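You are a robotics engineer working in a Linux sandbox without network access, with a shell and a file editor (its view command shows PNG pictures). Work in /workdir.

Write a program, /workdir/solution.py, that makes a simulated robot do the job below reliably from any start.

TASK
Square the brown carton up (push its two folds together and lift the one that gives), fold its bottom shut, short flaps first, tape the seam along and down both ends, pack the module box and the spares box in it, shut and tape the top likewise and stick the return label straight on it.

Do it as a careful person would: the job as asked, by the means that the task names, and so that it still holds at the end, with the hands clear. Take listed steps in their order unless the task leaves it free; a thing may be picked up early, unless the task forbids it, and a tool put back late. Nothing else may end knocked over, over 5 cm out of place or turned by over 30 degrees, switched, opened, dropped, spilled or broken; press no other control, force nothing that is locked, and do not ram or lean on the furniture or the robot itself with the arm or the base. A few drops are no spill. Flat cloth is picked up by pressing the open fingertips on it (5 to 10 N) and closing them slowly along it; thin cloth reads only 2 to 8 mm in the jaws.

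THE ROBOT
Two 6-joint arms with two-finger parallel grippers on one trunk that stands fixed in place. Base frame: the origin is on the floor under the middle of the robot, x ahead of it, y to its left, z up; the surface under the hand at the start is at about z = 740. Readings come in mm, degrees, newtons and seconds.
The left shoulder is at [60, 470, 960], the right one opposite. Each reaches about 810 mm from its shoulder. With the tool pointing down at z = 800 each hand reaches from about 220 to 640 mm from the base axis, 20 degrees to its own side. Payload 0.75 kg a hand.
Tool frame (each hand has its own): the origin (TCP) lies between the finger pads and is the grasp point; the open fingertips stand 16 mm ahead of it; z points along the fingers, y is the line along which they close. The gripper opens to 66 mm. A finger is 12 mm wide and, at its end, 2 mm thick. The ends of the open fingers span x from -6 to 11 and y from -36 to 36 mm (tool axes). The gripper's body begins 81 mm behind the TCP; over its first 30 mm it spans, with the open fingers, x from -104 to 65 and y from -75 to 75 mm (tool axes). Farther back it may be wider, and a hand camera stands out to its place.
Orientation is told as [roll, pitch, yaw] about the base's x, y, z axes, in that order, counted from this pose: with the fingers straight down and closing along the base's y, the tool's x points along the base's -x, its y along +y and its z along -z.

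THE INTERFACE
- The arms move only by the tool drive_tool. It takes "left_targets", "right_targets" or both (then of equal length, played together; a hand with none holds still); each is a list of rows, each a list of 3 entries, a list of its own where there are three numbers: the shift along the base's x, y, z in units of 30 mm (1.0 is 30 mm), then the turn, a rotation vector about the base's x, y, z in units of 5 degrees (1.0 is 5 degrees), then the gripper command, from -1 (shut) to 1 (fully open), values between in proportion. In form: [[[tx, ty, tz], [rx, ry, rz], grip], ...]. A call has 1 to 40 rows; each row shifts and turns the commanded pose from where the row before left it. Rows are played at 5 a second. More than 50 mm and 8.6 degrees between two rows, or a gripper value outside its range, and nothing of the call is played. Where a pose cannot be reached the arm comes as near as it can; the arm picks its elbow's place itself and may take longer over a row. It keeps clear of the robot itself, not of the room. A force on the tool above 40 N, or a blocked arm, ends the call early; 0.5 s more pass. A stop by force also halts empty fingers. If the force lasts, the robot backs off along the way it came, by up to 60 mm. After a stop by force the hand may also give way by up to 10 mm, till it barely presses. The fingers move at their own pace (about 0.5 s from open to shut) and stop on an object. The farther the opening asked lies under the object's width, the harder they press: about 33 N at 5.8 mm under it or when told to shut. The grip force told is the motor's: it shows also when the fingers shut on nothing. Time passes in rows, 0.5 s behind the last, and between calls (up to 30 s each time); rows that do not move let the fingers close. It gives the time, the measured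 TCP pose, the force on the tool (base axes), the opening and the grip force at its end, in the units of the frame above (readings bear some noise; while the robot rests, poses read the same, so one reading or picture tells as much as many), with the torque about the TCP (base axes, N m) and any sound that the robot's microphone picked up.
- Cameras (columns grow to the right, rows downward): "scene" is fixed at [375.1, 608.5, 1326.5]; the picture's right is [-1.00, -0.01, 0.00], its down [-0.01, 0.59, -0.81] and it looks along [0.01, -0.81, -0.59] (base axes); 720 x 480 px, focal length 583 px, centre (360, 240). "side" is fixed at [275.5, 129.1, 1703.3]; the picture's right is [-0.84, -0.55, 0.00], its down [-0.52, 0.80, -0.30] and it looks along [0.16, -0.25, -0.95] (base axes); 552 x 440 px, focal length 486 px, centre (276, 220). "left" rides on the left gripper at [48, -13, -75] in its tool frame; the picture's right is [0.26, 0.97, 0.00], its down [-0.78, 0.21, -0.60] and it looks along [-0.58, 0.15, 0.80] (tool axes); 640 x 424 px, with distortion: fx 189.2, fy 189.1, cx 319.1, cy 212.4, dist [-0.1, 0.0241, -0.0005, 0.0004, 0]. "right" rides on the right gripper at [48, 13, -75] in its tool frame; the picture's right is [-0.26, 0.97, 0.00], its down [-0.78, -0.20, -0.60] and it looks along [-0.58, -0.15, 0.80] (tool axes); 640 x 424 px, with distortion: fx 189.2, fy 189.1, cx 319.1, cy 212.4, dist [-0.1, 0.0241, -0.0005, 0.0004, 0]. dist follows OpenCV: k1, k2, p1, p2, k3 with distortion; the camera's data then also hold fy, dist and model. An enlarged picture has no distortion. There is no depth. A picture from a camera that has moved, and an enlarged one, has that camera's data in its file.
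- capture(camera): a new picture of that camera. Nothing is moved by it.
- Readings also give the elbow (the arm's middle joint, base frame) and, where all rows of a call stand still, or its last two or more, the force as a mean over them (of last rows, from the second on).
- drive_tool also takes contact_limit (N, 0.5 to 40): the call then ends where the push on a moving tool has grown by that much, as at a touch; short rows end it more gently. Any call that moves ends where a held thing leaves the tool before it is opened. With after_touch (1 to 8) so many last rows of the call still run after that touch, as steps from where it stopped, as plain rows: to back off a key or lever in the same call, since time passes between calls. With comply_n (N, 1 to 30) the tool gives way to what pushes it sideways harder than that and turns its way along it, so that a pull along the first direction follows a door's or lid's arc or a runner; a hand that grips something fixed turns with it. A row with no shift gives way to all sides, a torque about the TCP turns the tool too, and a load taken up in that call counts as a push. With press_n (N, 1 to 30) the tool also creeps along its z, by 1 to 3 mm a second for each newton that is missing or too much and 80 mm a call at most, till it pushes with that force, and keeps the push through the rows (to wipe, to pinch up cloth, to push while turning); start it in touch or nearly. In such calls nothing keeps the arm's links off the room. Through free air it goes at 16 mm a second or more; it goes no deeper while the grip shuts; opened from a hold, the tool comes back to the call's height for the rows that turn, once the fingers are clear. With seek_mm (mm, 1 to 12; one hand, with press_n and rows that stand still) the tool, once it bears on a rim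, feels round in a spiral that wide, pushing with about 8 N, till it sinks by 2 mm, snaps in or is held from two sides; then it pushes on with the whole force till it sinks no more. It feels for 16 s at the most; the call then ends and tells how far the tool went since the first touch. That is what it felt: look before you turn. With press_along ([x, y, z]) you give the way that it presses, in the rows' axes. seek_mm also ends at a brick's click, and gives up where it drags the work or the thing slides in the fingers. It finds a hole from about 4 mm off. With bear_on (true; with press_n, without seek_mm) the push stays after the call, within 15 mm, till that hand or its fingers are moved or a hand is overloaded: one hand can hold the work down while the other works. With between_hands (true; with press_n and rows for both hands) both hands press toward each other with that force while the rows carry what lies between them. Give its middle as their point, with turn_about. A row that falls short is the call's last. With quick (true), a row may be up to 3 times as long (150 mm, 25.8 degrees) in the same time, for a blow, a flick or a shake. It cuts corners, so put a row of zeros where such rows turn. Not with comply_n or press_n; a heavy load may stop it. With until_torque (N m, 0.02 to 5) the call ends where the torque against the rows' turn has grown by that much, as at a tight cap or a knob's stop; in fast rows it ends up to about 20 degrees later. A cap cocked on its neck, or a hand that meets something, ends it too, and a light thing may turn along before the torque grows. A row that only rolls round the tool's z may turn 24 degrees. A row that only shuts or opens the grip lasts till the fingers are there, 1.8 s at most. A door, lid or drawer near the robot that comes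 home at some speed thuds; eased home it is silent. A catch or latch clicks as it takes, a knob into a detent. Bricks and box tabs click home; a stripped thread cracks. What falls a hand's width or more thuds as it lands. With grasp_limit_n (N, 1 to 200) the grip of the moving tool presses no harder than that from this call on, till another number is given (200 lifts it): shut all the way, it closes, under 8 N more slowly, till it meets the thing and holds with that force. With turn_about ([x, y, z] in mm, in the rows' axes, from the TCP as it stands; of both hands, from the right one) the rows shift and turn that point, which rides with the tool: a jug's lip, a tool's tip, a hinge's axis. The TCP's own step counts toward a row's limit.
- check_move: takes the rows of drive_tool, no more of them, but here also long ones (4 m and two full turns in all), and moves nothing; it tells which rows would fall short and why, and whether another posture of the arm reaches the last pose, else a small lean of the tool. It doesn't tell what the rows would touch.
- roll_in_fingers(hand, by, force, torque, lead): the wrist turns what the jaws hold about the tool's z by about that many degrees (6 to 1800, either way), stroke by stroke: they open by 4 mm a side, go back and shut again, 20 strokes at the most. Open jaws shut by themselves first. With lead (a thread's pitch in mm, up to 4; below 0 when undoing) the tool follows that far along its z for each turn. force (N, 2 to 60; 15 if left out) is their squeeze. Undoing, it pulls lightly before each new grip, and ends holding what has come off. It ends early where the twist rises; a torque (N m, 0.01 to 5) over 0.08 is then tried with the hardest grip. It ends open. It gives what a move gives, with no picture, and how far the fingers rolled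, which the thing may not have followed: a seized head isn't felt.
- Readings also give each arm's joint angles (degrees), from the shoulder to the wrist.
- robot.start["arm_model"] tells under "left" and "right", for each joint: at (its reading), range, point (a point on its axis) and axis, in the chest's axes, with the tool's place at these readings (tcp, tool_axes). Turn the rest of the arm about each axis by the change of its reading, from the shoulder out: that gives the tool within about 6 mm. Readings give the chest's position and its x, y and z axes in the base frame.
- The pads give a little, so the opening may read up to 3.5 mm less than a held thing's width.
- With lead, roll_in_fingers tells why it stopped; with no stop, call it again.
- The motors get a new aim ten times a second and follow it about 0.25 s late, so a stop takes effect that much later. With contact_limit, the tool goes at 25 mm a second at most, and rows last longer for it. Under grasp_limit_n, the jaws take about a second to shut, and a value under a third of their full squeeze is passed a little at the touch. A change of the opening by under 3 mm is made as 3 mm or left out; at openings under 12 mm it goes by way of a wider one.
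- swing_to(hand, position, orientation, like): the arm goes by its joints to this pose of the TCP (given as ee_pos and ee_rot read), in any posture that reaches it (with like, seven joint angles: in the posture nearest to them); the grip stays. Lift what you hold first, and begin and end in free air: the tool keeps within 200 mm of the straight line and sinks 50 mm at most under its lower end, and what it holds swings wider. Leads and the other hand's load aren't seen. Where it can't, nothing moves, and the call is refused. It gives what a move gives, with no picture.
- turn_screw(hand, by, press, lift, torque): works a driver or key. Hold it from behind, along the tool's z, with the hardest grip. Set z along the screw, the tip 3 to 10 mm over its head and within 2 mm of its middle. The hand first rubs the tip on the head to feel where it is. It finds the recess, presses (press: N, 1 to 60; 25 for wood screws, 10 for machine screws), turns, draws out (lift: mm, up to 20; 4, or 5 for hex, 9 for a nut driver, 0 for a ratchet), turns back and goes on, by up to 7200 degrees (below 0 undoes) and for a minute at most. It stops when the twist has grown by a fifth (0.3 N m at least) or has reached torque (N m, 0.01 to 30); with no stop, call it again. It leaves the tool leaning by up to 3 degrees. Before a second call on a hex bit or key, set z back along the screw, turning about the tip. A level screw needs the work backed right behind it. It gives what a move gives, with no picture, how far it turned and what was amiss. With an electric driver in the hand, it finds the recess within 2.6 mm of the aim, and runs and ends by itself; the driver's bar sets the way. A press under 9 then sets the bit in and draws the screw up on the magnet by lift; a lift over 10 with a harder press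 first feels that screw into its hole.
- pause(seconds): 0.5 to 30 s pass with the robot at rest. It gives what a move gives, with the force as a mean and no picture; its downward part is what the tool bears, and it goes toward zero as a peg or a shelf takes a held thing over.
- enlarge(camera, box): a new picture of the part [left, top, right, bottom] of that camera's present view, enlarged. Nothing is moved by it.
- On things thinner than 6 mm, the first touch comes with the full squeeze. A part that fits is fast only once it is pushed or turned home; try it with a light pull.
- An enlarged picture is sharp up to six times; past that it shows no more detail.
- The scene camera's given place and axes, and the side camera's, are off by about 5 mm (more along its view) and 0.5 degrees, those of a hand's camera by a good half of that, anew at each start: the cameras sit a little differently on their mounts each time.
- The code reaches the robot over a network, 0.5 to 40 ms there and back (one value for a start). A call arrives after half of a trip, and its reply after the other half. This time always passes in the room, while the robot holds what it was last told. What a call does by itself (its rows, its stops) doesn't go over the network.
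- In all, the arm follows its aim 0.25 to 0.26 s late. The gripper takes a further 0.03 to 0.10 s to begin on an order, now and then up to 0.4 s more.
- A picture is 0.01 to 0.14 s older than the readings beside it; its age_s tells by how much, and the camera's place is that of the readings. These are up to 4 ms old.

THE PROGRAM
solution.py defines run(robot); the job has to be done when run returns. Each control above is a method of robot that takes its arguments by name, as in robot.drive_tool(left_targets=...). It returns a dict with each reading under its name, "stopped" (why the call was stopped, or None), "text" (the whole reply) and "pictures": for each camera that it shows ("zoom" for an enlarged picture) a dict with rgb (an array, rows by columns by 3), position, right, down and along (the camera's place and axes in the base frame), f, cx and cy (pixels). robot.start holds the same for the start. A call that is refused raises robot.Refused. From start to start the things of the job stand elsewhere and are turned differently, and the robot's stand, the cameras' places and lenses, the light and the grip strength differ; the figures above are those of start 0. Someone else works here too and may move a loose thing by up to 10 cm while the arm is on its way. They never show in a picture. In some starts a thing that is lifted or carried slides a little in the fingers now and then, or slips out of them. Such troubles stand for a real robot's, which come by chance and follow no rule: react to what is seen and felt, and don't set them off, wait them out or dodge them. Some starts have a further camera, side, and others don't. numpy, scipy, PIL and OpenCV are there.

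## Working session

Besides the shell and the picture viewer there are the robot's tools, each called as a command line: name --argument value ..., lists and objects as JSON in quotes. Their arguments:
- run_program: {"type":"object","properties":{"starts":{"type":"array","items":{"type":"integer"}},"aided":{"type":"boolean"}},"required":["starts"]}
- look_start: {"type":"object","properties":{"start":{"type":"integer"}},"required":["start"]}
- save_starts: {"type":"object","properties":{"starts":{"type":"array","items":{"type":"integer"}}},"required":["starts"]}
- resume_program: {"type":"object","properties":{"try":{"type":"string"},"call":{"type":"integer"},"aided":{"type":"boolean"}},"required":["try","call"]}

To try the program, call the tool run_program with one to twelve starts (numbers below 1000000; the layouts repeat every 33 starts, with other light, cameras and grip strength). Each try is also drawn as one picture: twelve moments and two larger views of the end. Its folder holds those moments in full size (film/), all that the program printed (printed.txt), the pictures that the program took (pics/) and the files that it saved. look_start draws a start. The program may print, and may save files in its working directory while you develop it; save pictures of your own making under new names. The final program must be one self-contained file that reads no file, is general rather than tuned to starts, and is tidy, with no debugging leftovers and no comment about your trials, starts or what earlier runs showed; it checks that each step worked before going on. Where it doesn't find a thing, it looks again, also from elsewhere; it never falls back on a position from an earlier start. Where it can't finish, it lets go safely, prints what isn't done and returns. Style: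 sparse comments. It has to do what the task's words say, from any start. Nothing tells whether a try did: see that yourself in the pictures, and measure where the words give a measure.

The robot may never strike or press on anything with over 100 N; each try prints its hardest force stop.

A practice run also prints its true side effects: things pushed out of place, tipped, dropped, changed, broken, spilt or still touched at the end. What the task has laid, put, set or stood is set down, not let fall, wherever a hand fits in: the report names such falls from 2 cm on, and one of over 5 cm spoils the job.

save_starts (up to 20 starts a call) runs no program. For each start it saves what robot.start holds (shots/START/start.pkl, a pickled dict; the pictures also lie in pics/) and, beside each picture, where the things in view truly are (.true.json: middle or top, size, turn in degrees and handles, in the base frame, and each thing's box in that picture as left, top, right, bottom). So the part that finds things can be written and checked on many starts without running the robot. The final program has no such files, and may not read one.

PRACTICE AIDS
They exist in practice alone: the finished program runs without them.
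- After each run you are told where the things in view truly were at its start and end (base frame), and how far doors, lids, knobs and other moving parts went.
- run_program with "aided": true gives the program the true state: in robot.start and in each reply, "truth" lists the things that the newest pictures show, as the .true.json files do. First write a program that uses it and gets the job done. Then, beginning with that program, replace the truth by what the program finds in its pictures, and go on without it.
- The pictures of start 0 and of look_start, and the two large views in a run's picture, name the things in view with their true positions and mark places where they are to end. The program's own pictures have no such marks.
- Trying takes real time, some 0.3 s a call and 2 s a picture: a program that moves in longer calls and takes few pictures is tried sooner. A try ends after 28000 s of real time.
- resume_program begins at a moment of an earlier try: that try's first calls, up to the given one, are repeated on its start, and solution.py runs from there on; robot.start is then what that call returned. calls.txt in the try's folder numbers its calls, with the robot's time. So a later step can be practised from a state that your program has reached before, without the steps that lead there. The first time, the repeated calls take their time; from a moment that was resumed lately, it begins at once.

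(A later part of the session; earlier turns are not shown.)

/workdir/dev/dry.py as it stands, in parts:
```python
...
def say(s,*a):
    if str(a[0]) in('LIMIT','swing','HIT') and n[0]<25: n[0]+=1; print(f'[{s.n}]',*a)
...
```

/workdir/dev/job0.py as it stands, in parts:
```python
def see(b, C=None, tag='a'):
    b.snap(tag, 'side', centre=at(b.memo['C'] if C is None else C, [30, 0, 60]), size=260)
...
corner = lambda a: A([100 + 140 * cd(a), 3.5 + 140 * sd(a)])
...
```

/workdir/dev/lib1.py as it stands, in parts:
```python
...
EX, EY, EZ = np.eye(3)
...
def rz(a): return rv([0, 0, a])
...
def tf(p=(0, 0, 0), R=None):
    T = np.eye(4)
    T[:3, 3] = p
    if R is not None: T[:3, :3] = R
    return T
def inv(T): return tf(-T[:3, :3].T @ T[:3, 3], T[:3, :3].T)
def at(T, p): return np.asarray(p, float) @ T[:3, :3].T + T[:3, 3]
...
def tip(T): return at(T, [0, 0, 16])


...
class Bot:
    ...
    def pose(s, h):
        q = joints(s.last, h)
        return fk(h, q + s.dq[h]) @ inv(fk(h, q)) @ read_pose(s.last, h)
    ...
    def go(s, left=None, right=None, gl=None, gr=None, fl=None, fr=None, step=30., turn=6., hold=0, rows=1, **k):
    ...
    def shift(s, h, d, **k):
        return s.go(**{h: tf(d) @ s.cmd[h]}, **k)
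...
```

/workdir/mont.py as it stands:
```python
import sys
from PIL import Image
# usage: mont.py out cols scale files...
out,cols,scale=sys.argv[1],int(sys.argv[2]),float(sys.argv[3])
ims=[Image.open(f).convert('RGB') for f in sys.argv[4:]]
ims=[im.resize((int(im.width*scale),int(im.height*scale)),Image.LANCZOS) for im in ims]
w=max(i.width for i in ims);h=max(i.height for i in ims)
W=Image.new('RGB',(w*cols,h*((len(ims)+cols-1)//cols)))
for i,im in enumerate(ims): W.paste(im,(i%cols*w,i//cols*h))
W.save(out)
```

```bash
cd /workdir; cat dev/lib1.py; cat dev/geo.py
```

```text
import numpy as np, cv2, json, pickle, time
from scipy.spatial.transform import Rotation as Rot, Slerp
from scipy.optimize import least_squares
from scipy.ndimage import map_coordinates
A = np.array
HANDS = ('left', 'right')
TABLE = 740.0
DOWN = np.diag([-1.0, 1.0, -1.0])
EX, EY, EZ = np.eye(3)

def unit(v):
    v = np.asarray(v, float)
    return v / np.linalg.norm(v)
def rv(v):
    return Rot.from_rotvec(np.radians(np.asarray(v, float))).as_matrix()
def vr(R):
    return np.degrees(Rot.from_matrix(R).as_rotvec())
def rz(a): return rv([0, 0, a])
def ry(a): return rv([0, a, 0])
def rx(a): return rv([a, 0, 0])
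def tf(p=(0, 0, 0), R=None):
    T = np.eye(4)
    T[:3, 3] = p
    if R is not None: T[:3, :3] = R
    return T
def inv(T): return tf(-T[:3, :3].T @ T[:3, 3], T[:3, :3].T)
def at(T, p): return np.asarray(p, float) @ T[:3, :3].T + T[:3, 3]
def wrap(a, period=360.0): return (a + period / 2) % period - period / 2
def axes(z, y):
    z = unit(z); y = unit(np.asarray(y, float) - z * np.dot(y, z))
    return np.column_stack([np.cross(y, z), y, z])
def blend(T0, T1, s):
    return tf(T0[:3, 3] + s * (T1[:3, 3] - T0[:3, 3]), rv(s * vr(T1[:3, :3] @ T0[:3, :3].T)) @ T0[:3, :3])
def read_pose(r, h):
    return tf(r[h + '_ee_pos'], Rot.from_euler('xyz', r[h + '_ee_rot'], degrees=True).as_matrix() @ DOWN)

SH = {'left': A([60., 470, 960]), 'right': A([60., -470, 960])}
SG = {'left': -1, 'right': 1}
L1, L2, L3, A0 = np.hypot(300, 60), 300., 200., np.degrees(np.arctan2(60, 300))
LIM = A([[-175, 175], [-104, 70], [2, 178], [-175, 175], [-105, 126], [-175, 175]], float)
def chain(h, q):
    s = SG[h]
    R = rz(s * q[0]); P = [SH[h], SH[h]]; ax = [s * EZ, R[:, 1]]
    R = R @ ry(q[1]); e = SH[h] + R @ A([60., 0, 300]); P.append(e); ax.append(R[:, 1])
    R = R @ ry(q[2]); w = e + L2 * R[:, 2]; P.append(w); ax.append(s * R[:, 2])
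    R = R @ rz(s * q[3]); P.append(w); ax.append(R[:, 1])
    R = R @ ry(q[4]); P.append(w); ax.append(s * R[:, 2])
    R = R @ rz(s * q[5])
    return tf(w + L3 * R[:, 2], R), A(P), A(ax)
def fk(h, q): return chain(h, q)[0]
def jac(h, q):
    T, P, ax = chain(h, q)
    return np.vstack([np.cross(ax, T[:3, 3] - P).T, ax.T])
def ik(h, T, flip=False):
    s = SG[h]
    w = T[:3, 3] - L3 * T[:3, 2] - SH[h]
    d = np.linalg.norm(w)
    if d > L1 + L2 - 0.5: return None
    hd = np.degrees(np.arctan2(w[1], w[0]))
    el = np.degrees(np.arctan2(np.hypot(w[0], w[1]), w[2]))
    a = np.degrees(np.arccos((L1**2 + d**2 - L2**2) / (2 * L1 * d)))
    b = np.degrees(np.arccos((L1**2 + L2**2 - d**2) / (2 * L1 * L2)))
    q2 = el - a - A0; q3 = 180 - b + A0
    M = (rz(hd) @ ry(q2 + q3)).T @ T[:3, :3]
    q5 = np.degrees(np.arccos(np.clip(M[2, 2], -1, 1)))
    q4 = np.degrees(np.arctan2(M[1, 2], M[0, 2])); q6 = np.degrees(np.arctan2(M[2, 1], -M[2, 0]))
    if flip: q4, q5, q6 = wrap(q4 + 180), -q5, wrap(q6 + 180)
    return A([s * hd, q2, q3, s * q4, q5, s * q6])
def follow(h, T, q0):
    """The joint angles for T that lie nearest to q0."""
    q = ik(h, T)
    if q is None: return None
    both = [q, q * [1, 1, 1, 1, -1, 1] + [0, 0, 0, 180, 0, 180]]
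    return min((q0 + wrap(c - q0) for c in both), key=lambda c: np.abs(c - q0).sum())
def joints(r, h): return np.delete(A(r[h + '_joint angles'], float), 2)
def margin(h, T, flip=False):
    q = ik(h, T, flip)
    if q is None: return -99
    return min(np.min(q - LIM[:, 0]), np.min(LIM[:, 1] - q), q[2] - A0 - 5)

class View:
    def __init__(s, p):
        s.rgb = p['rgb']; s.f = p['f']; s.fy = p.get('fy', p['f']); s.c = A([p['cx'], p['cy']], float)
        s.dist = p.get('dist')
        R = Rot.from_matrix(np.column_stack([p['right'], p['down'], p['along']])).as_matrix()
        s.T = tf(p['position'], R)
    def project(s, X, T=None):
        T = s.T if T is None else T
        d = (np.asarray(X, float) - T[:3, 3]) @ T[:3, :3]
        x = d[..., :2] / np.maximum(d[..., 2:], 1e-3)
        if s.dist is not None:
            k1, k2, p1, p2, k3 = s.dist
            r2 = np.minimum((x**2).sum(-1, keepdims=True), 9.0); a, b = x[..., :1], x[..., 1:]
            x = x * (1 + r2 * (k1 + r2 * (k2 + r2 * k3))) + np.concatenate([2 * p1 * a * b + p2 * (r2 + 2 * a * a), p1 * (r2 + 2 * b * b) + 2 * p2 * a * b], -1)
        return x * [s.f, s.fy] + s.c
    def rays(s, uv, T=None):
        T = s.T if T is None else T
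        uv = np.asarray(uv, float)
        x = (uv - s.c) / [s.f, s.fy]
        if s.dist is not None:
            x = cv2.undistortPointsIter(x.reshape(-1, 1, 2), np.eye(3), np.asarray(s.dist, float), None, None, (3, 30, 1e-8)).reshape(x.shape)
        return np.concatenate([x, np.ones_like(x[..., :1])], -1) @ T[:3, :3].T
    def on_plane(s, uv, z, T=None):
        T = s.T if T is None else T
        d = s.rays(uv, T)
        return T[:3, 3] + d * (z - T[2, 3]) / d[..., 2:]


def tool(p, head, tilt=0., roll=0.):
    """Fingertips at p, leaning so that they point toward heading `head`; roll turns about the fingers."""
    R = rz(head) @ ry(-tilt) @ rz(roll) @ DOWN
    return tf(A(p, float) - 16 * R[:, 2], R)
def tip(T): return at(T, [0, 0, 16])


STIFF = np.radians([77, 265, 227, 45, 55, 20])
DRAG = A([0.15, 0.42, 0.4, 0.12, 0.12, 0.2])
def lead(h, q, push, load):
    """Joint offsets that make up for the arm's own sag, a carried load and a push at the fingertips."""
    T, P, ax = chain(h, q)
    def torque(p, F, n=6): return (ax * np.cross(p - P, F)).sum(1) * (np.arange(6) < n) / 1000
    return (torque(P[2], 3 * EZ, 2) + torque(P[3], 6.5 * EZ, 3) + torque(tip(T), push) + torque(at(T, load[1]), load[0] * EZ)) / STIFF

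class Bot:
    KEEP = ('cmd', 'raw', 'way', 'push', 'load', 'grip', 'n', 'dq', 'memo')
    def __init__(s, robot, dq=None, state=None):
        s.r = robot; s.last = robot.start; s.n = 0; s.log = []; s.memo = {}
        s.dq = dq or {h: np.zeros(6) for h in HANDS}
        s.cmd = {h: s.pose(h) for h in HANDS}
        s.raw = {h: tf(read_pose(s.last, h)[:3, 3] + [1, 0, 7.5], DOWN) for h in HANDS}
        s.way = {h: np.zeros(6) for h in HANDS}
        s.push = {h: np.zeros(3) for h in HANDS}
        s.load = {h: (0, np.zeros(3)) for h in HANDS}
        s.grip = {h: 1.0 for h in HANDS}
        s.out = open('log.txt', 'w'); s.truth = {}
        s.q = {h: joints(s.last, h) + s.dq[h] for h in HANDS}
        if state: s.__dict__.update(state)
    def say(s, *a):
        print(f'[{s.n}]', *a, file=s.out, flush=True)
    def pose(s, h):
        q = joints(s.last, h)
        return fk(h, q + s.dq[h]) @ inv(fk(h, q)) @ read_pose(s.last, h)
    def angles(s, h, T):
        q = follow(h, T, s.q[h])
        if q is None: raise ValueError(f'{h} cannot reach {tip(T).round()}')
        return q
    def force(s, h): return A(s.last[h + '_contact_force'])
    def width(s, h): return s.last[h + '_gripper_width']
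    def call(s, name, **k):
        s.n += 1
        r = getattr(s.r, name)(**k)
        if 'left_ee_pos' in r: s.last = r
        return r
    def record(s, tag, r):
        s.log.append(dict(tag=tag, n=s.n, r=r, state=pickle.loads(pickle.dumps({k: getattr(s, k) for k in s.KEEP}))))
    def save(s): pickle.dump(s.log, open('log.pkl', 'wb'))
    def look(s, cam, tag='', box=None):
        r = s.call('capture', camera=cam) if box is None else s.call('enlarge', camera=cam, box=box)
        s.now = {t['name']: t for t in r.get('truth', [])}
        s.truth.update(s.now)
        s.record(tag or cam, {**s.last, **r})
        v = View(list(r['pictures'].values())[0])
        if tag: cv2.imwrite(f'{s.n:03d}_{tag}.png', v.rgb[..., ::-1])
        return v
    def report(s):
        o = []
        for n, t in s.now.items():
            if n == 'brown carton': o.append(f"C{A(t['centre']).astype(int)} y{t['yaw']:.0f} t{t['tilt']}")
            elif 'carton' in n and 'now' in t and not ('wall' in n and 'back' in n): o.append(''.join(w[0] for w in n.split()[2:4]) + f"={t['now']:.0f}")
            elif "gun" in n or 'tape' in n: o.append(f"{n}{A(t['centre']).astype(int)} y{t.get('yaw')} t{t.get('tilt')}")
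        s.say('TRUE', ' '.join(sorted(o)))
    def snap(s, tag, cam='scene', centre=None, size=220):
        box = None
        if centre is not None:
            v = s.fixed[cam]; u = v.project(centre); H, W = v.rgb.shape[:2]
            w = min(size * v.f / np.linalg.norm(A(centre) - v.T[:3, 3]), H / 2)
            u = np.clip(u, [w, w], [W - w, H - w])
            box = [int(u[0] - w), int(u[1] - w * H / W), int(u[0] + w), int(u[1] + w * H / W)]
        v = s.look(cam, tag, box); s.report()
        return v
    def go(s, left=None, right=None, gl=None, gr=None, fl=None, fr=None, step=30., turn=6., hold=0, rows=1, **k):
        paths = {h: (p if isinstance(p, list) else [p]) for h, p in zip(HANDS, (left, right)) if p is not None}
        push = dict(s.push)
        for h, g, f in zip(HANDS, (gl, gr), (fl, fr)):
            if g is not None: s.grip[h] = g
            if f is not None: push[h] = A(f, float)
            if h not in paths and (g is not None or f is not None): paths[h] = [s.cmd[h]]
        m = max(len(p) for p in paths.values())
        paths = {h: [s.cmd[h]] + p + [p[-1]] * (m - len(p)) for h, p in paths.items()}
        seq = {h: [] for h in paths}
        for i in range(m):
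            n = rows
            for p in paths.values():
                n = max(n, np.linalg.norm(p[i + 1][:3, 3] - p[i][:3, 3]) / step, np.linalg.norm(vr(p[i + 1][:3, :3] @ p[i][:3, :3].T)) / turn)
            n = int(np.ceil(n - 1e-6))
            for h, p in paths.items(): seq[h] += [blend(p[i], p[i + 1], (j + 1) / n) for j in range(n)]
        for h, p in seq.items():
            p = [(T, s.push[h] + (push[h] - s.push[h]) * (i + 1) / len(p)) for i, T in enumerate(p)]
            seq[h] = p + p[-1:] * hold
        for i in range(0, len(next(iter(seq.values()))), 36):
            out = {}
            for h in seq:
                out[h] = []
                for T, F in seq[h][i:i + 36]:
                    q = s.angles(h, T)
                    if min((q - LIM[:, 0]).min(), (LIM[:, 1] - q).min()) < 1 or np.abs(q - s.q[h]).max() > 35: s.say('LIMIT', h, tip(T).round(), q.round())
                    s.way[h] = np.clip(s.way[h] + (q - s.angles(h, s.cmd[h])) / 0.2, -1, 1)
                    out[h].append(fk(h, q - s.dq[h] + lead(h, q, F, s.load[h]) + DRAG * s.way[h]))
                    s.cmd[h] = T; s.push[h] = F; s.q[h] = q
            targets = {h + '_targets': [] for h in out}
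            for Us in zip(*out.values()):
                d = {h: (U[:3, 3] - s.raw[h][:3, 3], vr(U[:3, :3] @ s.raw[h][:3, :3].T)) for h, U in zip(out, Us)}
                n = int(max(max(np.linalg.norm(a) / 49, np.linalg.norm(b) / 8.4) for a, b in d.values())) + 1
                for h, U in zip(out, Us):
                    targets[h + '_targets'] += [[(d[h][0] / 30 / n).tolist(), (d[h][1] / 5 / n).tolist(), float(s.grip[h])]] * n
                    s.raw[h] = U
            r = s.call('drive_tool', **targets, **k)
            extra = [f'{a}: {b}'[:150] for a, b in r.items() if not any(w in a for w in ('_ee_', 'contact_force', 'moment', 'gripper_width', 'grip_force', 'joint', 'elbow', 'chest', 'text', 'clock', 'truth', 'pictures', 'mean force', 'so far', 'stopped in')) and b is not None]
            s.say(' | '.join(f"{h[0]} {tip(s.pose(h)).round(0)} e{(tip(s.pose(h)) - tip(s.cmd[h])).round(0)} {np.linalg.norm(vr(s.pose(h)[:3, :3] @ s.cmd[h][:3, :3].T)):.0f}d F{s.force(h).round(0)} w{r[h + '_gripper_width']}" for h in seq).replace('. ', ' ').replace('.]', ']').replace('  ', ' '), *extra)
            if r['stopped']:
                for h in seq: s.cmd[h] = s.pose(h); s.q[h] = joints(r, h) + s.dq[h]; s.raw[h] = read_pose(r, h); s.push[h] = np.zeros(3)
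            s.record('go', r)
            if r['stopped']: break
        return r
    def swing(s, h, T, flip=False, **k):
        q0, q1 = s.q[h], ik(h, T, flip)
        if q1 is None: raise ValueError(f'{h} cannot reach {tip(T).round()}')
        n = int(np.abs(q1 - q0).max() / 4) + 1
        r = s.go(**{h: [fk(h, q0 + (q1 - q0) * (i + 1) / n) for i in range(n)]}, **k)
        s.say('swing', q1.round(), joints(r, h))
    def settle(s, *hs, tol=1.0, n=3):
        for i in range(n):
            off = [h for h in hs if np.linalg.norm(tip(s.cmd[h]) - tip(s.pose(h))) > tol or np.linalg.norm(vr(s.pose(h)[:3, :3] @ s.cmd[h][:3, :3].T)) > tol]
            if not off: break
            for h in off:
                e = s.angles(h, s.cmd[h]) - s.angles(h, s.pose(h))
                turn = (np.abs(e) > 0.12) & (np.abs(e) < 3)
                s.raw[h] = fk(h, s.angles(h, s.raw[h]) - e * np.where(turn & (e * s.way[h] < 0), 0.5, 1))
                s.way[h] = np.where(turn, np.sign(e), s.way[h])
            s.go(**{h: s.cmd[h] for h in off}, hold=1)
    def shift(s, h, d, **k):
        return s.go(**{h: tf(d) @ s.cmd[h]}, **k)
np.set_printoptions(suppress=True, linewidth=200)
DQ28 = {'left': A([-0.1, 0.6, -0.9, -0.6, 1.5, 1.5]), 'right': A([-0.5, -0.2, 0, 1.4, 0.4, 1.2])}
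def run(robot):
    b = Bot(robot, DQ28, STATE)
    if not STATE: b.fixed = {c: View(p) for c, p in robot.start['pictures'].items()}
    try: main(b)
    finally: b.save()
STATE = None
def zoom(b, h, P, w, tag, v=None):
    v = v or b.look(h)
    u = v.project(P)
    return b.look(h, tag, [int(u[0] - w), int(u[1] - w * .66), int(u[0] + w), int(u[1] + w * .66)])
def eye(P, dist, head, tilt, roll=0.):
    """Tool pose whose camera sees P from `dist` away, looking toward `head` at `tilt` from the vertical."""
    R = rz(head) @ ry(-tilt) @ rz(roll) @ DOWN
    d = R[:, 2]
    R = R @ ry(14)
    return tf(A(P, float) - dist * d - R @ A([48., 0, -75]), R)

def sd(a): return np.sin(np.radians(a))
def cd(a): return np.cos(np.radians(a))
def grid(x, y, z, step=9.):
    g = [np.linspace(a, b, int(np.ceil((b - a) / step)) + 1) for a, b in (x, y, z)]
    P = np.stack(np.meshgrid(*g), -1).reshape(-1, 3)
    return P[((P == P.min(0)) | (P == P.max(0))).sum(1) >= 1]
BODY = np.vstack([grid((-18, 18), (-73, 73), (-110, -78), 12), grid((30, 65), (-30, 30), (-110, -65), 15), grid((-104, -18), (-24, 24), (-140, -95), 16), grid((-30, 30), (-30, 30), (-230, -110), 30)])
def fingers(w, first=0):
    return A([[x, s * (w / 2 + t), z] for z in np.arange(16 - first, -70, -8.) for s in (-1, 1) for t in (0, 2 + 0.445 * min(16 - z, 70)) for x in (-3 - (16 - z) * .15, 9 + (16 - z) * .1)])
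def gap(P, T, half):
    """Signed distance of points to a box."""
    d = np.abs(at(inv(T), P)) - half
    return np.linalg.norm(np.maximum(d, 0), axis=-1) + np.minimum(d.max(-1), 0)
def panels(C, a=90., **f):
    """Walls and flaps of the carton lying on its front wall; C is the middle of that wall's outer face."""
    out = {}
    c = [A([-100, 0, 3.5]), A([100, 0, 3.5])]; c += [c[1] + 140 * A([cd(a), 0, sd(a)]), c[0] + 140 * A([cd(a), 0, sd(a)])]
    for i, n in enumerate('frbl'):
        p, q = c[i], c[(i + 1) % 4]; u = unit(q - p); m = np.cross(u, EY); L = np.linalg.norm(q - p); H = 44 if i % 2 else 48
        W = C @ tf((p + q) / 2 - 1.75 * m, np.column_stack([u, EY, m]))
        out[n + 'w'] = (W, A([L / 2, H, 1.75]))
        for e, s in (('b', -1), ('t', 1)):
            out[n + e] = (W @ tf([0, s * H, 0], rx(s * f.get(n + e, 0))) @ tf([0, s * 36, 0]), A([L / 2 - 3, 36, 1.75]))
    return out
def worst(P, boxes):
    return min((round(float(gap(P, *v).min())), n) for n, v in boxes.items())
```

run_program --starts '[28]' --aided true

```text
start 28: the program ran to its end; ended at 78 s after 53 calls; force stops 1, the hardest at 40 N; side effects: rc carton right is still touched; rc carton back is still touched; picture: runs/037_start28/film.png
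truly, at the start (base frame, mm): brown carton middle [359.0, -160.0, 742.0], turned -90.0 degrees; module box middle [288.0, 29.0, 755.0], turned 1.0 degrees; brown carton inside top [317.0, -160.0, 813.0], turned -90.0 degrees; spares box middle [296.0, 159.0, 756.0], turned -97.0 degrees; return label middle [446.0, 105.0, 815.0], turned -68.0 degrees; label feeder middle [477.0, 117.0, 777.0], turned -68.0 degrees; brown carton back wall middle [358.0, -300.0, 751.0], turned to 178.0 degrees (shut 90.0, open 0.0); brown carton left wall middle [359.0, -130.0, 748.0], turned to 2.0 degrees (shut 90.0, open 0.0); brown carton back bottom flap middle [274.0, -300.0, 751.0], turned to 0.0 degrees (shut 90.0, open 0.0); brown carton back top flap middle [442.0, -301.0, 751.0], turned to 0.0 degrees (shut 90.0, open 0.0); brown carton right wall middle [358.0, -330.0, 744.0], turned to 2.0 degrees (shut 90.0, open 0.0); brown carton front bottom flap middle [275.0, -160.0, 742.0], turned to 0.0 degrees (shut 90.0, open 0.0); brown carton left bottom flap middle [279.0, -130.0, 748.0], turned to 0.0 degrees (shut 90.0, open 0.0); power socket middle [325.0, 310.0, 749.0], turned 3.0 degrees; guide pin middle [390.0, 310.0, 753.0], turned -87.0 degrees; brown carton front top flap middle [443.0, -161.0, 742.0], turned to 0.0 degrees (shut 90.0, open 0.0)
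truly, at the end (base frame, mm): brown carton middle [383.0, 8.0, 760.0], turned -90.0 degrees; module box middle [296.0, 132.0, 755.0], turned 3.0 degrees; brown carton inside top [341.0, 21.0, 831.0], turned -90.0 degrees; spares box middle [294.0, 206.0, 756.0], turned -87.0 degrees; return label middle [468.0, 169.0, 815.0], turned -76.0 degrees; brown carton right wall middle [384.0, -136.0, 834.0], turned to 40.1 degrees (shut 90.0, open 0.0); brown carton back wall middle [383.0, -79.0, 872.0], turned to 139.9 degrees (shut 90.0, open 0.0); brown carton right bottom flap middle [304.0, -136.0, 834.0], turned to 0.0 degrees (shut 90.0, open 0.0); brown carton back bottom flap middle [300.0, -80.0, 873.0], turned to -0.0 degrees (shut 90.0, open 0.0); brown carton right top flap middle [464.0, -135.0, 834.0], turned to -0.1 degrees (shut 90.0, open 0.0); brown carton left bottom flap middle [302.0, 62.0, 798.0], turned to 2.0 degrees (shut 90.0, open 0.0); brown carton back top flap middle [467.0, -79.0, 872.0], turned to 0.2 degrees (shut 90.0, open 0.0); brown carton left wall middle [382.0, 64.0, 799.0], turned to 40.1 degrees (shut 90.0, open 0.0); brown carton front bottom flap middle [299.0, 7.0, 760.0], turned to -0.0 degrees (shut 90.0, open 0.0); power socket middle [325.0, 310.0, 749.0], turned 3.0 degrees; brown carton left top flap middle [462.0, 63.0, 798.0], turned to 3.0 degrees (shut 90.0, open 0.0)
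truly, parts that move: brown carton back wall turns from 90 (shut) to 0 (open) degrees: 178 at the start, 109.8 to 178 on the way, 139.9 at the end; brown carton left wall turns from 90 (shut) to 0 (open) degrees: 2 at the start, 2 to 70.2 on the way, 40.1 at the end; brown carton back bottom flap turns from 90 (shut) to 0 (open) degrees: 0 at the start, 0 to 0 on the way, -0 at the end; brown carton back top flap turns from 90 (shut) to 0 (open) degrees: 0 at the start, 0 to 0.2 on the way, 0.2 at the end; brown carton right wall turns from 90 (shut) to 0 (open) degrees: 2 at the start, 2 to 70.2 on the way, 40.1 at the end; brown carton front bottom flap turns from 90 (shut) to 0 (open) degrees: 0 at the start, 0 to 0 on the way, -0 at the end; brown carton left bottom flap turns from 90 (shut) to 0 (open) degrees: 0 at the start, 0 to 2 on the way, 2 at the end; brown carton front top flap turns from 90 (shut) to 0 (open) degrees: 0 at the start, -0.5 to 5.5 on the way, -0.4 at the end
```

```bash
cd /workdir; cat dev/see.sh; cd dev; ./see.sh 4 0.5 | cut -c1-230
```

```text
#!/bin/bash
# usage: see.sh [cols] [scale] [glob] : log + montage of the newest run
d=$(ls -d /workdir/runs/* | tail -1); echo $d; cut -c1-260 $d/log.txt | tail -${TAIL:-60}
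ls $d/${3:-[0-9]*_*.png} >/dev/null 2>&1 && python3 /workdir/mont.py /tmp/m.png ${1:-3} ${2:-0.7} $d/${3:-[0-9]*_*.png}
/workdir/runs/037_start28
[1] TRUE C[ 359 -160  742] y-90 t0 bb=0 bt=0 fb=0 ft=0 lb=0 lw=2 rw=2
[2] l [ 359 -131 862] e[-0 -1 2] 0d F[-7 14 0] w0.0 | r [ 356 -330 858] e[-1 -0 -2] 0d F[1 0 5] w0.0
[3] l [ 358 -129 761] e[-1 1 -1] 0d F[ 0 -1 3] w0.0 | r [ 355 -331 763] e[-3 -1 -2] 0d F[2 1 5] w0.0
[4] l [ 359 -131 756] e[-0 -1 7] 0d F[-7 15 10] w0.0 | r [ 355 -332 753] e[-2 -2 1] 0d F[-2 -3 17] w0.0
[5] l [ 359 -132 757] e[-0 -2 8] 1d F[-5 8 18] w0.0 | r [ 355 -332 753] e[-2 -2 1] 0d F[-8 -5 27] w0.0
[6] l [ 363 -133 755] e[-37 -3  6] 1d F[ 10 -16 -1] w0.0 | r [ 361 -332 755] e[-39 -2  3] 1d F[6 2 3] w1.0 stopped: stopped in row 3 (right hand): the force on the tool passed its limit at 40 N (the readings are from after the sto
[7] l [ 401 -134 849] e[ 1 -4 9] 1d F[-4 7 -4] w0.0 | r [ 399 -329 839] e[-1 1 -1] 0d F[-1 0 -7] w0.0
[8] TRUE C[ 363 -161  742] y-90 t0 bb=0 bt=0 fb=0 ft=0 lb=0 lt=0 lw=2 rb=0 rt=0 rw=2
[9] l [364 -39 847] e[ 0 -3 7] 1d F[ 10 -12 -4] w0.0 | r [ 360 -425 842] e[-0 1 2] 1d F[1 0 3] w0.0
[10] l [364 -58 776] e[-0 -5 16] 1d F[-6 10 4] w0.0 | r [ 358 -417 767] e[-2 -1 2] 0d F[ 2 -1 4] w0.0
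[11] l [363 -57 764] e[-1 -4 4] 1d F[ 0 -1 4] w0.0 | r [ 359 -415 765] e[-1 1 -0] 0d F[-5 0 4] w0.0
[12] l [365 -53 760] e[ 1 -0 -0] 0d F[-0 -2 3] w0.0 | r [ 361 -416 765] e[1 0 0] 0d F[-6 2 2] w0.0
[13] r [ 361 -416 765] e[ 1 0 -0] 0d F[-6 2 4] w0.0
[14] l [365 -53 742] e[1 0 2] 0d F[-3 4 4] w0.0 | r [ 363 -411 749] e[ 2 -0 1] 0d F[-2 0 5] w0.0
[15] l [365 -52 739] e[ 1 1 -1] 0d F[ 1 -1 11] w0.0
[16] r [ 361 -403 748] e[ 1 0 -1] 0d F[ 4 -2 0] w0.0
[17] r [ 360 -402 748] e[-1 1 -1] 0d F[ 6 -2 -4] w0.0
[18] r [ 359 -402 748] e[-1 1 -1] 0d F[ 5 -1 -7] w0.0
[19] r [ 360 -404 748] e[-1 -1 -0] 0d F[ 6 -1 -8] w0.0
[20] r [ 360 -398 749] e[-1 -1 0] 0d F[ 6 -2 -6] w0.0
[21] l [365 -53 739] e[ 1 0 -1] 0d F[-4 13 14] w0.0 | r [ 359 -394 750] e[-1 3 1] 1d F[ 6 -6 -6] w0.0
[22] r [ 360 -393 766] e[-1 1 0] 0d F[ 6 -6 -8] w0.0
[23] l [365 -53 739] e[ 1 0 -1] 0d F[-6 17 13] w0.0 | r [ 357 -391 768] e[-3 3 2] 1d F[ 0 -12 -3] w0.0
[24] TRUE C[ 364 -153  742] y-92 t0 bb=0 bt=0 fb=0 ft=0 lb=0 lt=0 lw=10 rb=0 rt=0 rw=10
[25] r [ 356 -387 798] e[-1 -0 0] 0d F[ 6 -9 -5] w0.0 | l [365 -52 739] e[ 1 1 -1] 0d F[-5 13 13] w0.0
[26] r [ 359 -303 879] e[-1 -1 -0] 0d F[-1 -5 -4] w0.0 | l [365 -52 739] e[ 1 1 -1] 0d F[-2 6 11] w0.0
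[27] TRUE C[ 364 -156  744] y-92 t0 bb=0 bt=0 fb=0 ft=-0 lb=0 lt=0 lw=70 rb=0 rt=0 rw=70
[28] r [ 358 -402 793] e[ 1 -1 1] 0d F[-5 1 3] w0.0 | l [365 -52 739] e[ 1 1 -1] 0d F[ 0 1 13] w0.0
[29] r [ 358 -426 792] e[ 1 -0 0] 0d F[-6 3 3] w66.0
[30] TRUE C[ 364 -155  742] y-92 t0 bb=0 bt=0 fb=0 ft=0 lb=0 lt=0 lw=24 rb=0 rt=0 rw=24
[31] r [ 358 -354 804] e[ 0 -1 1] 0d F[ 2 -1 4] w66.0
[32] r [ 361 -297 868] e[ 1 -2 -0] 0d F[-1 -1 -6] w66.0
[33] l [369 -49 743] e[2 4 3] 1d F[-3 7 21] w0.0 | r [ 382 -254 885] e[ 20 -22  6] 4d F[ -4 -18 11] w66.0
[34] TRUE C[ 373 -146  775] y-88 t17 bb=0 bt=0 fb=0 ft=1 lb=0 lt=0 lw=42 rb=0 rt=0 rw=42
[35] r [ 403 -253 882] e[ 30 -31 15] 5d F[ -8 -27 23] w66.0
[36] r [ 404 -259 872] e[ 30 -37  4] 6d F[ 3 -23 23] w66.0
[37] TRUE C[ 383 -145  771] y-84 t15 bb=0 bt=0 fb=0 ft=5 lb=0 lt=-2 lw=39 rb=0 rt=0 rw=39
[38] l [372 26 843] e[ 1 2 -7] 1d F[ 7 -6 -6] w0.0
[39] TRUE C[367 -60 766] y-86 t14 bb=-0 bt=0 ft=1 lb=0 lt=-1 lw=20 rb=0 rt=-0 rw=20
[40] r [ 378 -137 858] e[ 12 -21 -9] 2d F[-10 -20 14] w66.0
[41] r [ 380 -117 859] e[ 15 -26 -9] 2d F[-14 -25 18] w66.0
[42] TRUE C[382   6 760] y-89 t11 bb=-0 bt=0 fb=-0 ft=-0 lb=2 lt=3 lw=40 rb=0 rt=-0 rw=40
[43] l [287 173 821] e[ 0 2 -4] 1d F[ 4 -3 -10] w0.0
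[43] swing [ 40.  19. 153. -28. -55.   4.] [ 40.   18.9 154.1 -27.2 -56.1   2.8]
[44] l [287 138 795] e[ 0 17 10] 0d F[-2 3 6] w0.0 left hand out of reach, approached as far as the arm can: row 3 (row 3: the arm would meet the robot's body; short by 21.0 mm and 0.0 degrees)
[45] l [287 138 795] e[ 0 17 10] 0d F[-1 2 6] w0.0 left hand out of reach, approached as far as the arm can: row 1 (row 1: the arm would meet the robot's body; short by 20.0 mm and 0.0 degrees)
[46] l [287 138 795] e[ 0 17 10] 0d F[-1 4 6] w0.0 left hand out of reach, approached as far as the arm can: row 1 (row 1: the arm would meet the robot's body; short by 19.0 mm and 0.0 degrees)
[47] l [287 138 795] e[ 0 17 10] 0d F[-2 3 6] w0.0 left hand out of reach, approached as far as the arm can: row 1 (row 1: the arm would meet the robot's body; short by 20.0 mm and 0.0 degrees)
[48] l [286 138 794] e[-21 73  9] 15d F[-1 4 7] w0.0 left hand out of reach, approached as far as the arm can: row 1 (row 1: the arm would meet the robot's body; short by 8.0 mm and 0.0 degrees)
[49] TRUE C[382   8 760] y-89 t11 bb=-0 bt=0 fb=-0 ft=-0 lb=2 lw=40 rb=0 rt=-0 rw=40
[50] l [312 132 794] e[-20 73  9] 15d F[-2 3 6] w0.0
[51] TRUE C[383   8 760] y-90 t11 bb=-0 bt=0 fb=-0 lb=2 lt=3 lw=40 rb=0 rt=-0 rw=40
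[52] l [336 144 794] e[-20 73  9] 15d F[-4 4 6] w0.0
[53] TRUE C[383   8 760] y-90 t11 bb=-0 bt=0 fb=-0 lb=2 lt=3 lw=40 rb=0 rt=-0 rw=40
```

View /workdir/runs/037_start28/film.png

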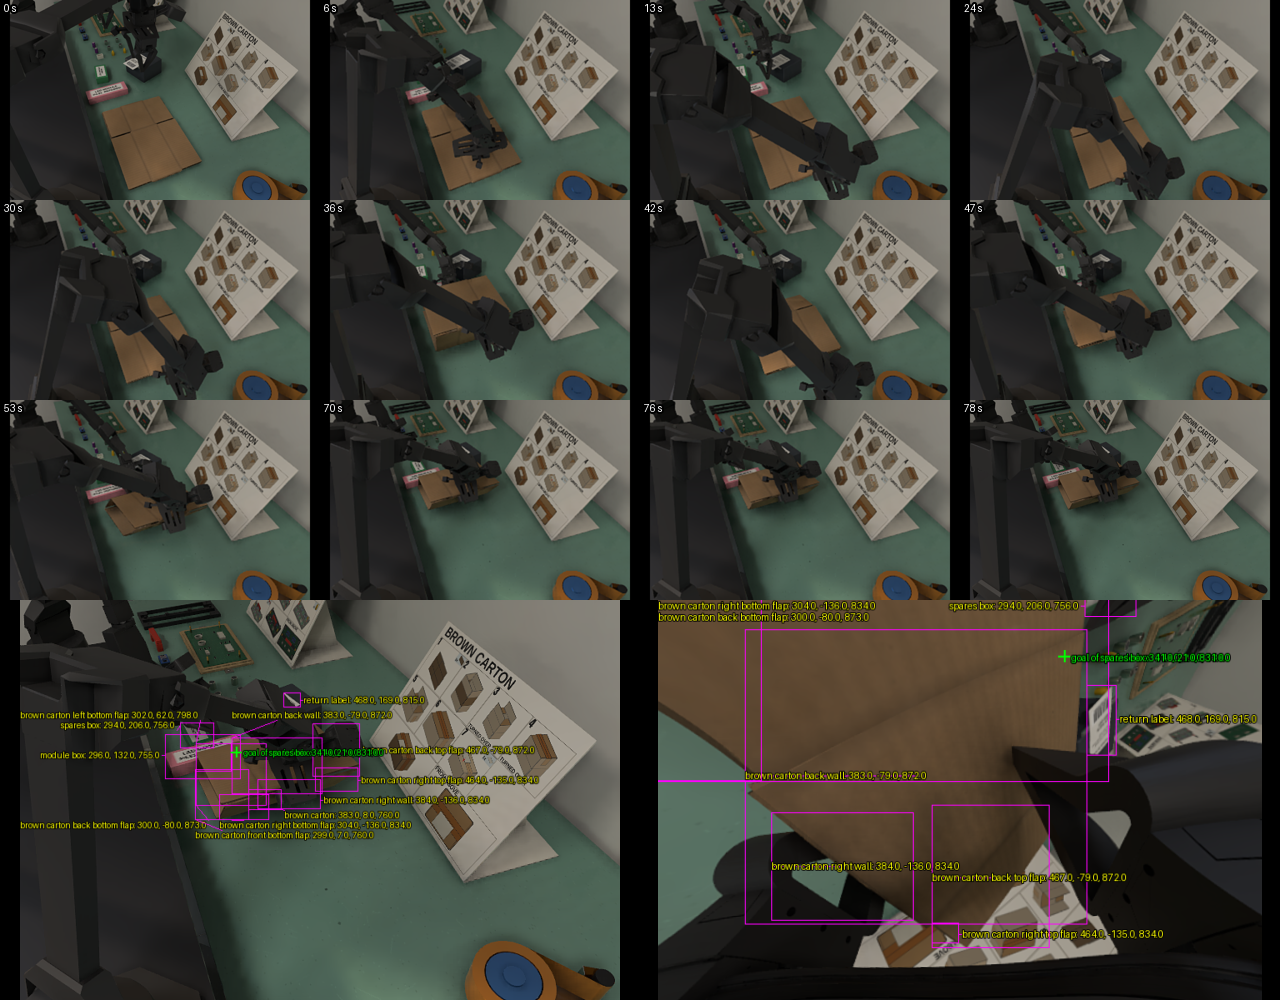

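```bash
cd /workdir/dev; cat resume.py dry.py; cat t_sq5.py; tail -12 ../runs/033_start28/log.txt | cut -c1-200
```

```text
# usage: resume.py run call  -> writes state.py
import sys,pickle,base64,numpy as np
run,n=sys.argv[1],int(sys.argv[2])
L=pickle.load(open(f'/workdir/runs/{run}/log.pkl','rb'))
e=[e for e in L if e['n']<=n][-1]; st=dict(e['state']); st['n']=n
start=int(run.split('start')[1])
d=pickle.load(open(f'/workdir/shots/{start}/start.pkl','rb'))
fx={c:{k:(v if k!='rgb' else v.shape) for k,v in p.items()} for c,p in d['pictures'].items()}
open('/workdir/dev/state.py','w').write(f"\nimport base64\nSTATE = pickle.loads(base64.b64decode({base64.b64encode(pickle.dumps(st))!r}))\nSTATE['fixed'] = {{c: View({{**p, 'rgb': np.zeros(p['rgb'], np.uint8)}}) for c, p in pickle.loads(base64.b64decode({base64.b64encode(pickle.dumps(fx))!r})).items()}}\n")
# usage: dry.py run call : dry run of solution.py from that moment (reach and joint limits only)
import sys,pickle,os,traceback
os.makedirs('/tmp/dry',exist_ok=True); os.chdir('/tmp/dry')
g={}; exec(open('/workdir/solution.py').read(),g); globals().update(g)
if sys.argv[1].isdigit():
    start=pickle.load(open(f'/workdir/shots/{sys.argv[1]}/start.pkl','rb')); truth={}
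    import glob
    for f in glob.glob(f'/workdir/shots/{sys.argv[1]}/pics/*.true.json'): truth.update({t['name']:t for t in json.load(open(f))['things']})
else:
    L=[e for e in pickle.load(open(f'/workdir/runs/{sys.argv[1]}/log.pkl','rb')) if e['n']<=int(sys.argv[2])]
    start=dict(L[-1]['r']); truth={}
    for e in L: truth.update({t['name']:t for t in e['r'].get('truth',[])})
    start['pictures']=pickle.load(open(f"/workdir/shots/{sys.argv[1].split('start')[1]}/start.pkl",'rb'))['pictures']
class R: pass
r=R(); r.start=start
def call(s,name,**k):
    s.n+=1; o=dict(s.last); o['stopped']=None; o['truth']=list(truth.values())
    for h in HANDS:
        q=s.q[h]-s.dq[h]; T=fk(h,q)
        o[h+'_ee_pos']=T[:3,3]; o[h+'_ee_rot']=Rot.from_matrix(T[:3,:3]@DOWN).as_euler('xyz',degrees=True); o[h+'_joint angles']=np.insert(q,2,0)
        o[h+'_gripper_width']=33*(1+s.grip[h])
    o['pictures']={'x':start['pictures']['scene']}
    s.last=o; return o
Bot.call=call; Bot.save=lambda s:None
n=[0]
def say(s,*a):
    if str(a[0]) in('LIMIT','swing','HIT') and n[0]<25: n[0]+=1; print(f'[{s.n}]',*a)
Bot.say=say
try: g['run'](r); print('dry ok')
except Exception as e: print(''.join(traceback.format_exc().splitlines(True)[3:]))

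def sd(a): return np.sin(np.radians(a))
def cd(a): return np.cos(np.radians(a))
def main(b):
    C = tf([358.5, -160, 740], rz(-90.2)); ex = C[:3, 0]
    b.snap('a', 'side', centre=at(C, [60, 0, 50]), size=260)
    C[:2, 3] = 362, -145
    b.say(C[:3, 3], tip(b.pose('left')), tip(b.pose('right')))
    L = lambda x, z, t=30: tool(at(C, [x, 0, z]), -90, t, 90)
    Rr = lambda x, z, t=35: tool(at(C, [x, 0, z]), 90, t, -90)
    def see(): b.snap('a', 'side', centre=at(C, [30, 0, 60]), size=260)
    corner = lambda a: A([100 + 140 * cd(a), 3.5 + 140 * sd(a)])
    def notch(a, up):
        p = corner(a) + 2 * A([cd(a / 2), sd(a / 2)])
        return Rr(p[0], p[1] + up, 35 + min(a, 40) * 15 / 40)
    def seat(a, w):
        t = min(50, 90 - a / 2); n = A([-cd(t), sd(t)]); m = A([sd(a), -cd(a)])
        p = corner(a) + np.linalg.solve([[0, 1], m], [3.5 - w / 2 * n[1], 3.5 + w / 2 * n @ m])
        return Rr(p[0], p[1], t)
    def toward(a, f):
        d = unit(corner(a) - [-100, 3.5]); return -f * (d[0] * ex + d[1] * EZ)
    F = lambda a, r=45, z=65: tool(at(C, [-101.75 + r * sd(a) - 5 * cd(a), -44 - r * cd(a) - 5 * sd(a), z]), -65, 58, 0)
    b.shift('left', [-30, 30, 30]); b.swing('left', tf([0, 60, 30]) @ F(-10), True); b.go(left=F(-10)); b.settle('left'); see()
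    for top in (45, 90, 120):
        b.go(left=[F(a, 45 if a < 95 else 35) for a in range(0, top + 1, 15)], step=10, hold=1); see()
        b.go(left=[F(a) for a in range(min(top, 90), -11, -15)], step=10, hold=1); see()
[41] l [276 20 833] e[-4 95 28] 3d F[-2 8 3] w0.0 left hand out of reach, approached as far as the arm can: row 3 (row 3: joint 4, 6 at its end (1 is at the shoulder); short by 7.0 mm and 1.0 degrees)
[42] TRUE C[ 362 -145  742] y-91 t0 bb=0 bt=0 fb=0 lb=0 lt=0 lw=94 rb=-0 rt=-0 rw=94
[43] l [264 55 829] e[-6 96 24] 3d F[ 3 -7 -8] w0.0
[44] TRUE C[ 362 -145  742] y-91 t0 bb=0 bt=0 fb=0 lb=0 lt=0 lw=94 rb=-0 rt=-0 rw=94
[45] l [304  3 832] e[-6 94 27] 3d F[-4 7 3] w0.0
[46] TRUE C[ 362 -145  742] y-91 t0 bb=0 bt=0 fb=0 lb=0 lt=0 lw=94 rb=-0 rt=-0 rw=94
[47] l [264 55 830] e[-6 96 25] 4d F[ 3 -7 -7] w0.0
[48] TRUE C[ 362 -145  742] y-91 t0 bb=0 bt=0 fb=0 lb=0 lt=0 lw=94 rb=-0 rt=-0 rw=94
[49] l [323 17 834] e[-5 96 29] 3d F[-5 5 3] w0.0
[50] TRUE C[ 362 -145  742] y-91 t0 bb=0 bt=0 fb=0 lb=0 lt=0 lw=94 rb=-0 rt=-0 rw=94
[51] l [265 55 829] e[-6 96 24] 4d F[ 3 -7 -7] w0.0
[52] TRUE C[ 362 -145  742] y-91 t0 bb=0 bt=0 fb=0 lb=0 lt=0 lw=94 rb=-0 rt=-0 rw=94
```

```bash
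cd /workdir/dev; cat t_sq4.py | tail -14; cat > t_b.py <<'E'
def main(b):
    C = tf([362, -145, 740], rz(-91)); b.memo['C'] = C; ex = C[:3, 0]
    b.say(at(inv(C), tip(b.pose('right'))), b.push, at(inv(C), tip(b.pose('left'))))
    b.shift('left', [0, 120, 120])
    T0 = b.cmd['right']
    def P(a): 
        d = corner(a) - corner(92)
        return tf(d[0] * ex + d[1] * EZ) @ T0
    for lo, hi, f in ((95, 105, 8), (110, 120, 4), (125, 135, 2), (140, 150, 2), (155, 162, 2)):
        b.go(right=[P(a) for a in np.linspace(lo, hi, 3)], fr=-f * EZ, step=6, hold=1); see(b)
    b.go(right=[P(a) for a in np.linspace(155, 100, 8)], fr=0 * EZ, step=10); see(b)
    b.shift('right', [0, -40, 40], hold=2); see(b)
E
python3 resume.py 033_start28 38; ./build.sh lib1.py state.py geo.py job0.py t_b.py; python3 dry.py 033_start28 38
```

```text
    def seat(a, w):
        t = min(50, 90 - a / 2); n = A([-cd(t), sd(t)]); m = A([sd(a), -cd(a)])
        p = corner(a) + np.linalg.solve([[0, 1], m], [3.5 - w / 2 * n[1], 3.5 + w / 2 * n @ m])
        return Rr(p[0], p[1], t)
    def toward(a, f):
        d = unit(corner(a) - [-100, 3.5]); return -f * (d[0] * ex + d[1] * EZ)
    b.go(right=tf([0, 0, -3]) @ seat(90, 22), fr=-1 * ex - 12 * EZ, step=3, rows=4, hold=1); see()
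    b.go(left=L(-112, 4, 40), fl=[0, 0, 0], hold=2); see()
    b.go(left=[L(-125, 20, 40), L(-160, 90, 40)]); see()
    F = lambda a, r=45, z=65: tool(at(C, [-101.75 + r * sd(a) - 5 * cd(a), -44 - r * cd(a) - 5 * sd(a), z]), -65, 58, 0)
    b.go(left=[tf([0, 60, 30]) @ F(-10), F(-10)]); see()
    for top in (45, 90, 120):
        b.go(left=[F(a, 45 if a < 95 else 35) for a in range(0, top + 1, 15)], step=10, hold=1); see()
        b.go(left=[F(a) for a in range(min(top, 90), -11, -15)], step=10, hold=1); see()
dry ok
```

resume_program --try "033_start28" --call 38 --aided true

```text
start 28: the program ran to its end; ended at 49 s after 15 calls; force stops 3, the hardest at 47 N; side effects: rc carton right is still touched; picture: runs/038_start28/film.png
truly, at the start (base frame, mm): brown carton middle [359.0, -160.0, 742.0], turned -90.0 degrees; module box middle [288.0, 29.0, 755.0], turned 1.0 degrees; brown carton inside top [317.0, -160.0, 813.0], turned -90.0 degrees; spares box middle [296.0, 159.0, 756.0], turned -97.0 degrees; return label middle [446.0, 105.0, 815.0], turned -68.0 degrees; label feeder middle [477.0, 117.0, 777.0], turned -68.0 degrees; brown carton back wall middle [358.0, -300.0, 751.0], turned to 178.0 degrees (shut 90.0, open 0.0); brown carton left wall middle [359.0, -130.0, 748.0], turned to 2.0 degrees (shut 90.0, open 0.0); brown carton back bottom flap middle [274.0, -300.0, 751.0], turned to 0.0 degrees (shut 90.0, open 0.0); brown carton back top flap middle [442.0, -301.0, 751.0], turned to 0.0 degrees (shut 90.0, open 0.0); brown carton right wall middle [358.0, -330.0, 744.0], turned to 2.0 degrees (shut 90.0, open 0.0); brown carton front bottom flap middle [275.0, -160.0, 742.0], turned to 0.0 degrees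 (shut 90.0, open 0.0); brown carton left bottom flap middle [279.0, -130.0, 748.0], turned to 0.0 degrees (shut 90.0, open 0.0); power socket middle [325.0, 310.0, 749.0], turned 3.0 degrees; guide pin middle [390.0, 310.0, 753.0], turned -87.0 degrees; brown carton front top flap middle [443.0, -161.0, 742.0], turned to 0.0 degrees (shut 90.0, open 0.0)
truly, at the end (base frame, mm): brown carton middle [380.0, -114.0, 742.0], turned -89.0 degrees; module box middle [288.0, 43.0, 755.0], turned 5.0 degrees; spares box middle [296.0, 159.0, 756.0], turned -97.0 degrees; return label middle [446.0, 105.0, 815.0], turned -68.0 degrees; brown carton right wall middle [382.0, -196.0, 811.0], turned to 106.3 degrees (shut 90.0, open 0.0); brown carton back wall middle [380.0, -75.0, 880.0], turned to 73.7 degrees (shut 90.0, open 0.0); brown carton right bottom flap middle [302.0, -197.0, 811.0], turned to -0.0 degrees (shut 90.0, open 0.0); brown carton right top flap middle [462.0, -195.0, 811.0], turned to -0.0 degrees (shut 90.0, open 0.0); brown carton back bottom flap middle [296.0, -76.0, 880.0], turned to 0.0 degrees (shut 90.0, open 0.0); brown carton back top flap middle [464.0, -73.0, 881.0], turned to -1.3 degrees (shut 90.0, open 0.0); brown carton front bottom flap middle [297.0, -115.0, 742.0], turned to 0.1 degrees (shut 90.0, open 0.0); brown carton left wall middle [379.0, 7.0, 810.0], turned to 106.3 degrees (shut 90.0, open 0.0); brown carton left bottom flap middle [299.0, 6.0, 810.0], turned to -0.0 degrees (shut 90.0, open 0.0); label feeder middle [477.0, 117.0, 777.0], turned -68.0 degrees; brown carton left top flap middle [459.0, 6.0, 811.0], turned to 3.8 degrees (shut 90.0, open 0.0); guide pin middle [390.0, 310.0, 753.0], turned -87.0 degrees
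truly, parts that move: brown carton back wall turns from 90 (shut) to 0 (open) degrees: 178 at the start, 45 to 178 on the way, 73.7 at the end; brown carton left wall turns from 90 (shut) to 0 (open) degrees: 2 at the start, 2 to 135 on the way, 106.3 at the end; brown carton back bottom flap turns from 90 (shut) to 0 (open) degrees: 0 at the start, 0 to 0 on the way, 0 at the end; brown carton back top flap turns from 90 (shut) to 0 (open) degrees: 0 at the start, -10.9 to 0 on the way, -1.3 at the end; brown carton right wall turns from 90 (shut) to 0 (open) degrees: 2 at the start, 2 to 135 on the way, 106.3 at the end; brown carton front bottom flap turns from 90 (shut) to 0 (open) degrees: 0 at the start, 0 to 0.1 on the way, 0.1 at the end; brown carton left bottom flap turns from 90 (shut) to 0 (open) degrees: 0 at the start, 0 to 0 on the way, -0 at the end; brown carton front top flap turns from 90 (shut) to 0 (open) degrees: 0 at the start, 0 to 0.1 on the way, 0.1 at the end
```

```bash
cd /workdir/dev; ./see.sh 4 0.6 | cut -c1-230
```

```text
/workdir/runs/038_start28
[38] [100.81508368  -1.29554589 134.8905913 ] {'left': array([0., 0., 0.]), 'right': array([  0.00349065,   0.99999391, -12.        ])} [-159.83754095   -4.69074628   82.21318542]
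[39] l [361 136 945] e[ 2 4 -5] 1d F[ 8 -6 -3] w0.0
[40] r [ 359 -214 870] e[ 0 -2 -1] 1d F[-5 -1 9] w23.0
[41] TRUE C[ 362 -145  742] y-91 t0 bb=0 bt=0 fb=0 lb=0 lt=0 lw=107 rb=-0 rt=-0 rw=107
[42] r [ 360 -180 856] e[-0 -1 -2] 1d F[-7 -2 6] w22.5
[43] TRUE C[ 362 -146  742] y-91 t0 bb=0 bt=0 fb=0 ft=0 lb=0 lt=0 lw=122 rb=-0 rt=-0 rw=122
[44] r [ 362 -153 838] e[ 2 -3 3] 0d F[-6 -6 8] w22.0
[45] TRUE C[ 363 -142  742] y-90 t0 bb=0 bt=0 fb=0 ft=0 lb=0 lt=0 lw=135 rb=-0 rt=-0 rw=135
[46] r [ 372 -138 838] e[ 11 -11 32] 3d F[-2 -1 2] w21.5 stopped: stopped in row 8 (right hand): the force on the tool passed its limit at 40 N (the readings are from after the stop); the commanded pose is n
[47] TRUE C[ 373 -126  742] y-90 t0 bb=0 bt=-5 fb=0 ft=0 lb=0 lt=9 lw=135 rb=-0 rt=-0 rw=135
[48] r [ 377 -134 839] e[ 16 -19 59] 4d F[ 2 -1 3] w21.5 stopped: stopped in row 5 (right hand): the force on the tool passed its limit at 41 N (the readings are from after the stop); the commanded pose is n
[49] TRUE C[ 377 -122  742] y-90 t0 bb=0 bt=-9 fb=0 ft=0 lb=0 lt=14 lw=135 rb=-0 rt=-0 rw=135
[50] r [ 378 -134 839] e[ 19 91 -36] 4d F[-0 -3 4] w21.8 stopped: stopped in row 4 (right hand): the force on the tool passed its limit at 47 N (the readings are from after the stop); the commanded pose is n
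[51] TRUE C[ 378 -121  742] y-90 t0 bb=0 bt=-11 fb=0 ft=0 lb=0 lt=17 lw=135 rb=-0 rt=-0 rw=135
[52] r [ 382 -173 881] e[4 0 2] 1d F[ 7 4 -6] w22.0
[53] TRUE C[ 380 -114  742] y-89 t0 bb=0 bt=-1 fb=0 lb=-0 lt=4 lw=106 rb=-0 rt=-0 rw=106
```

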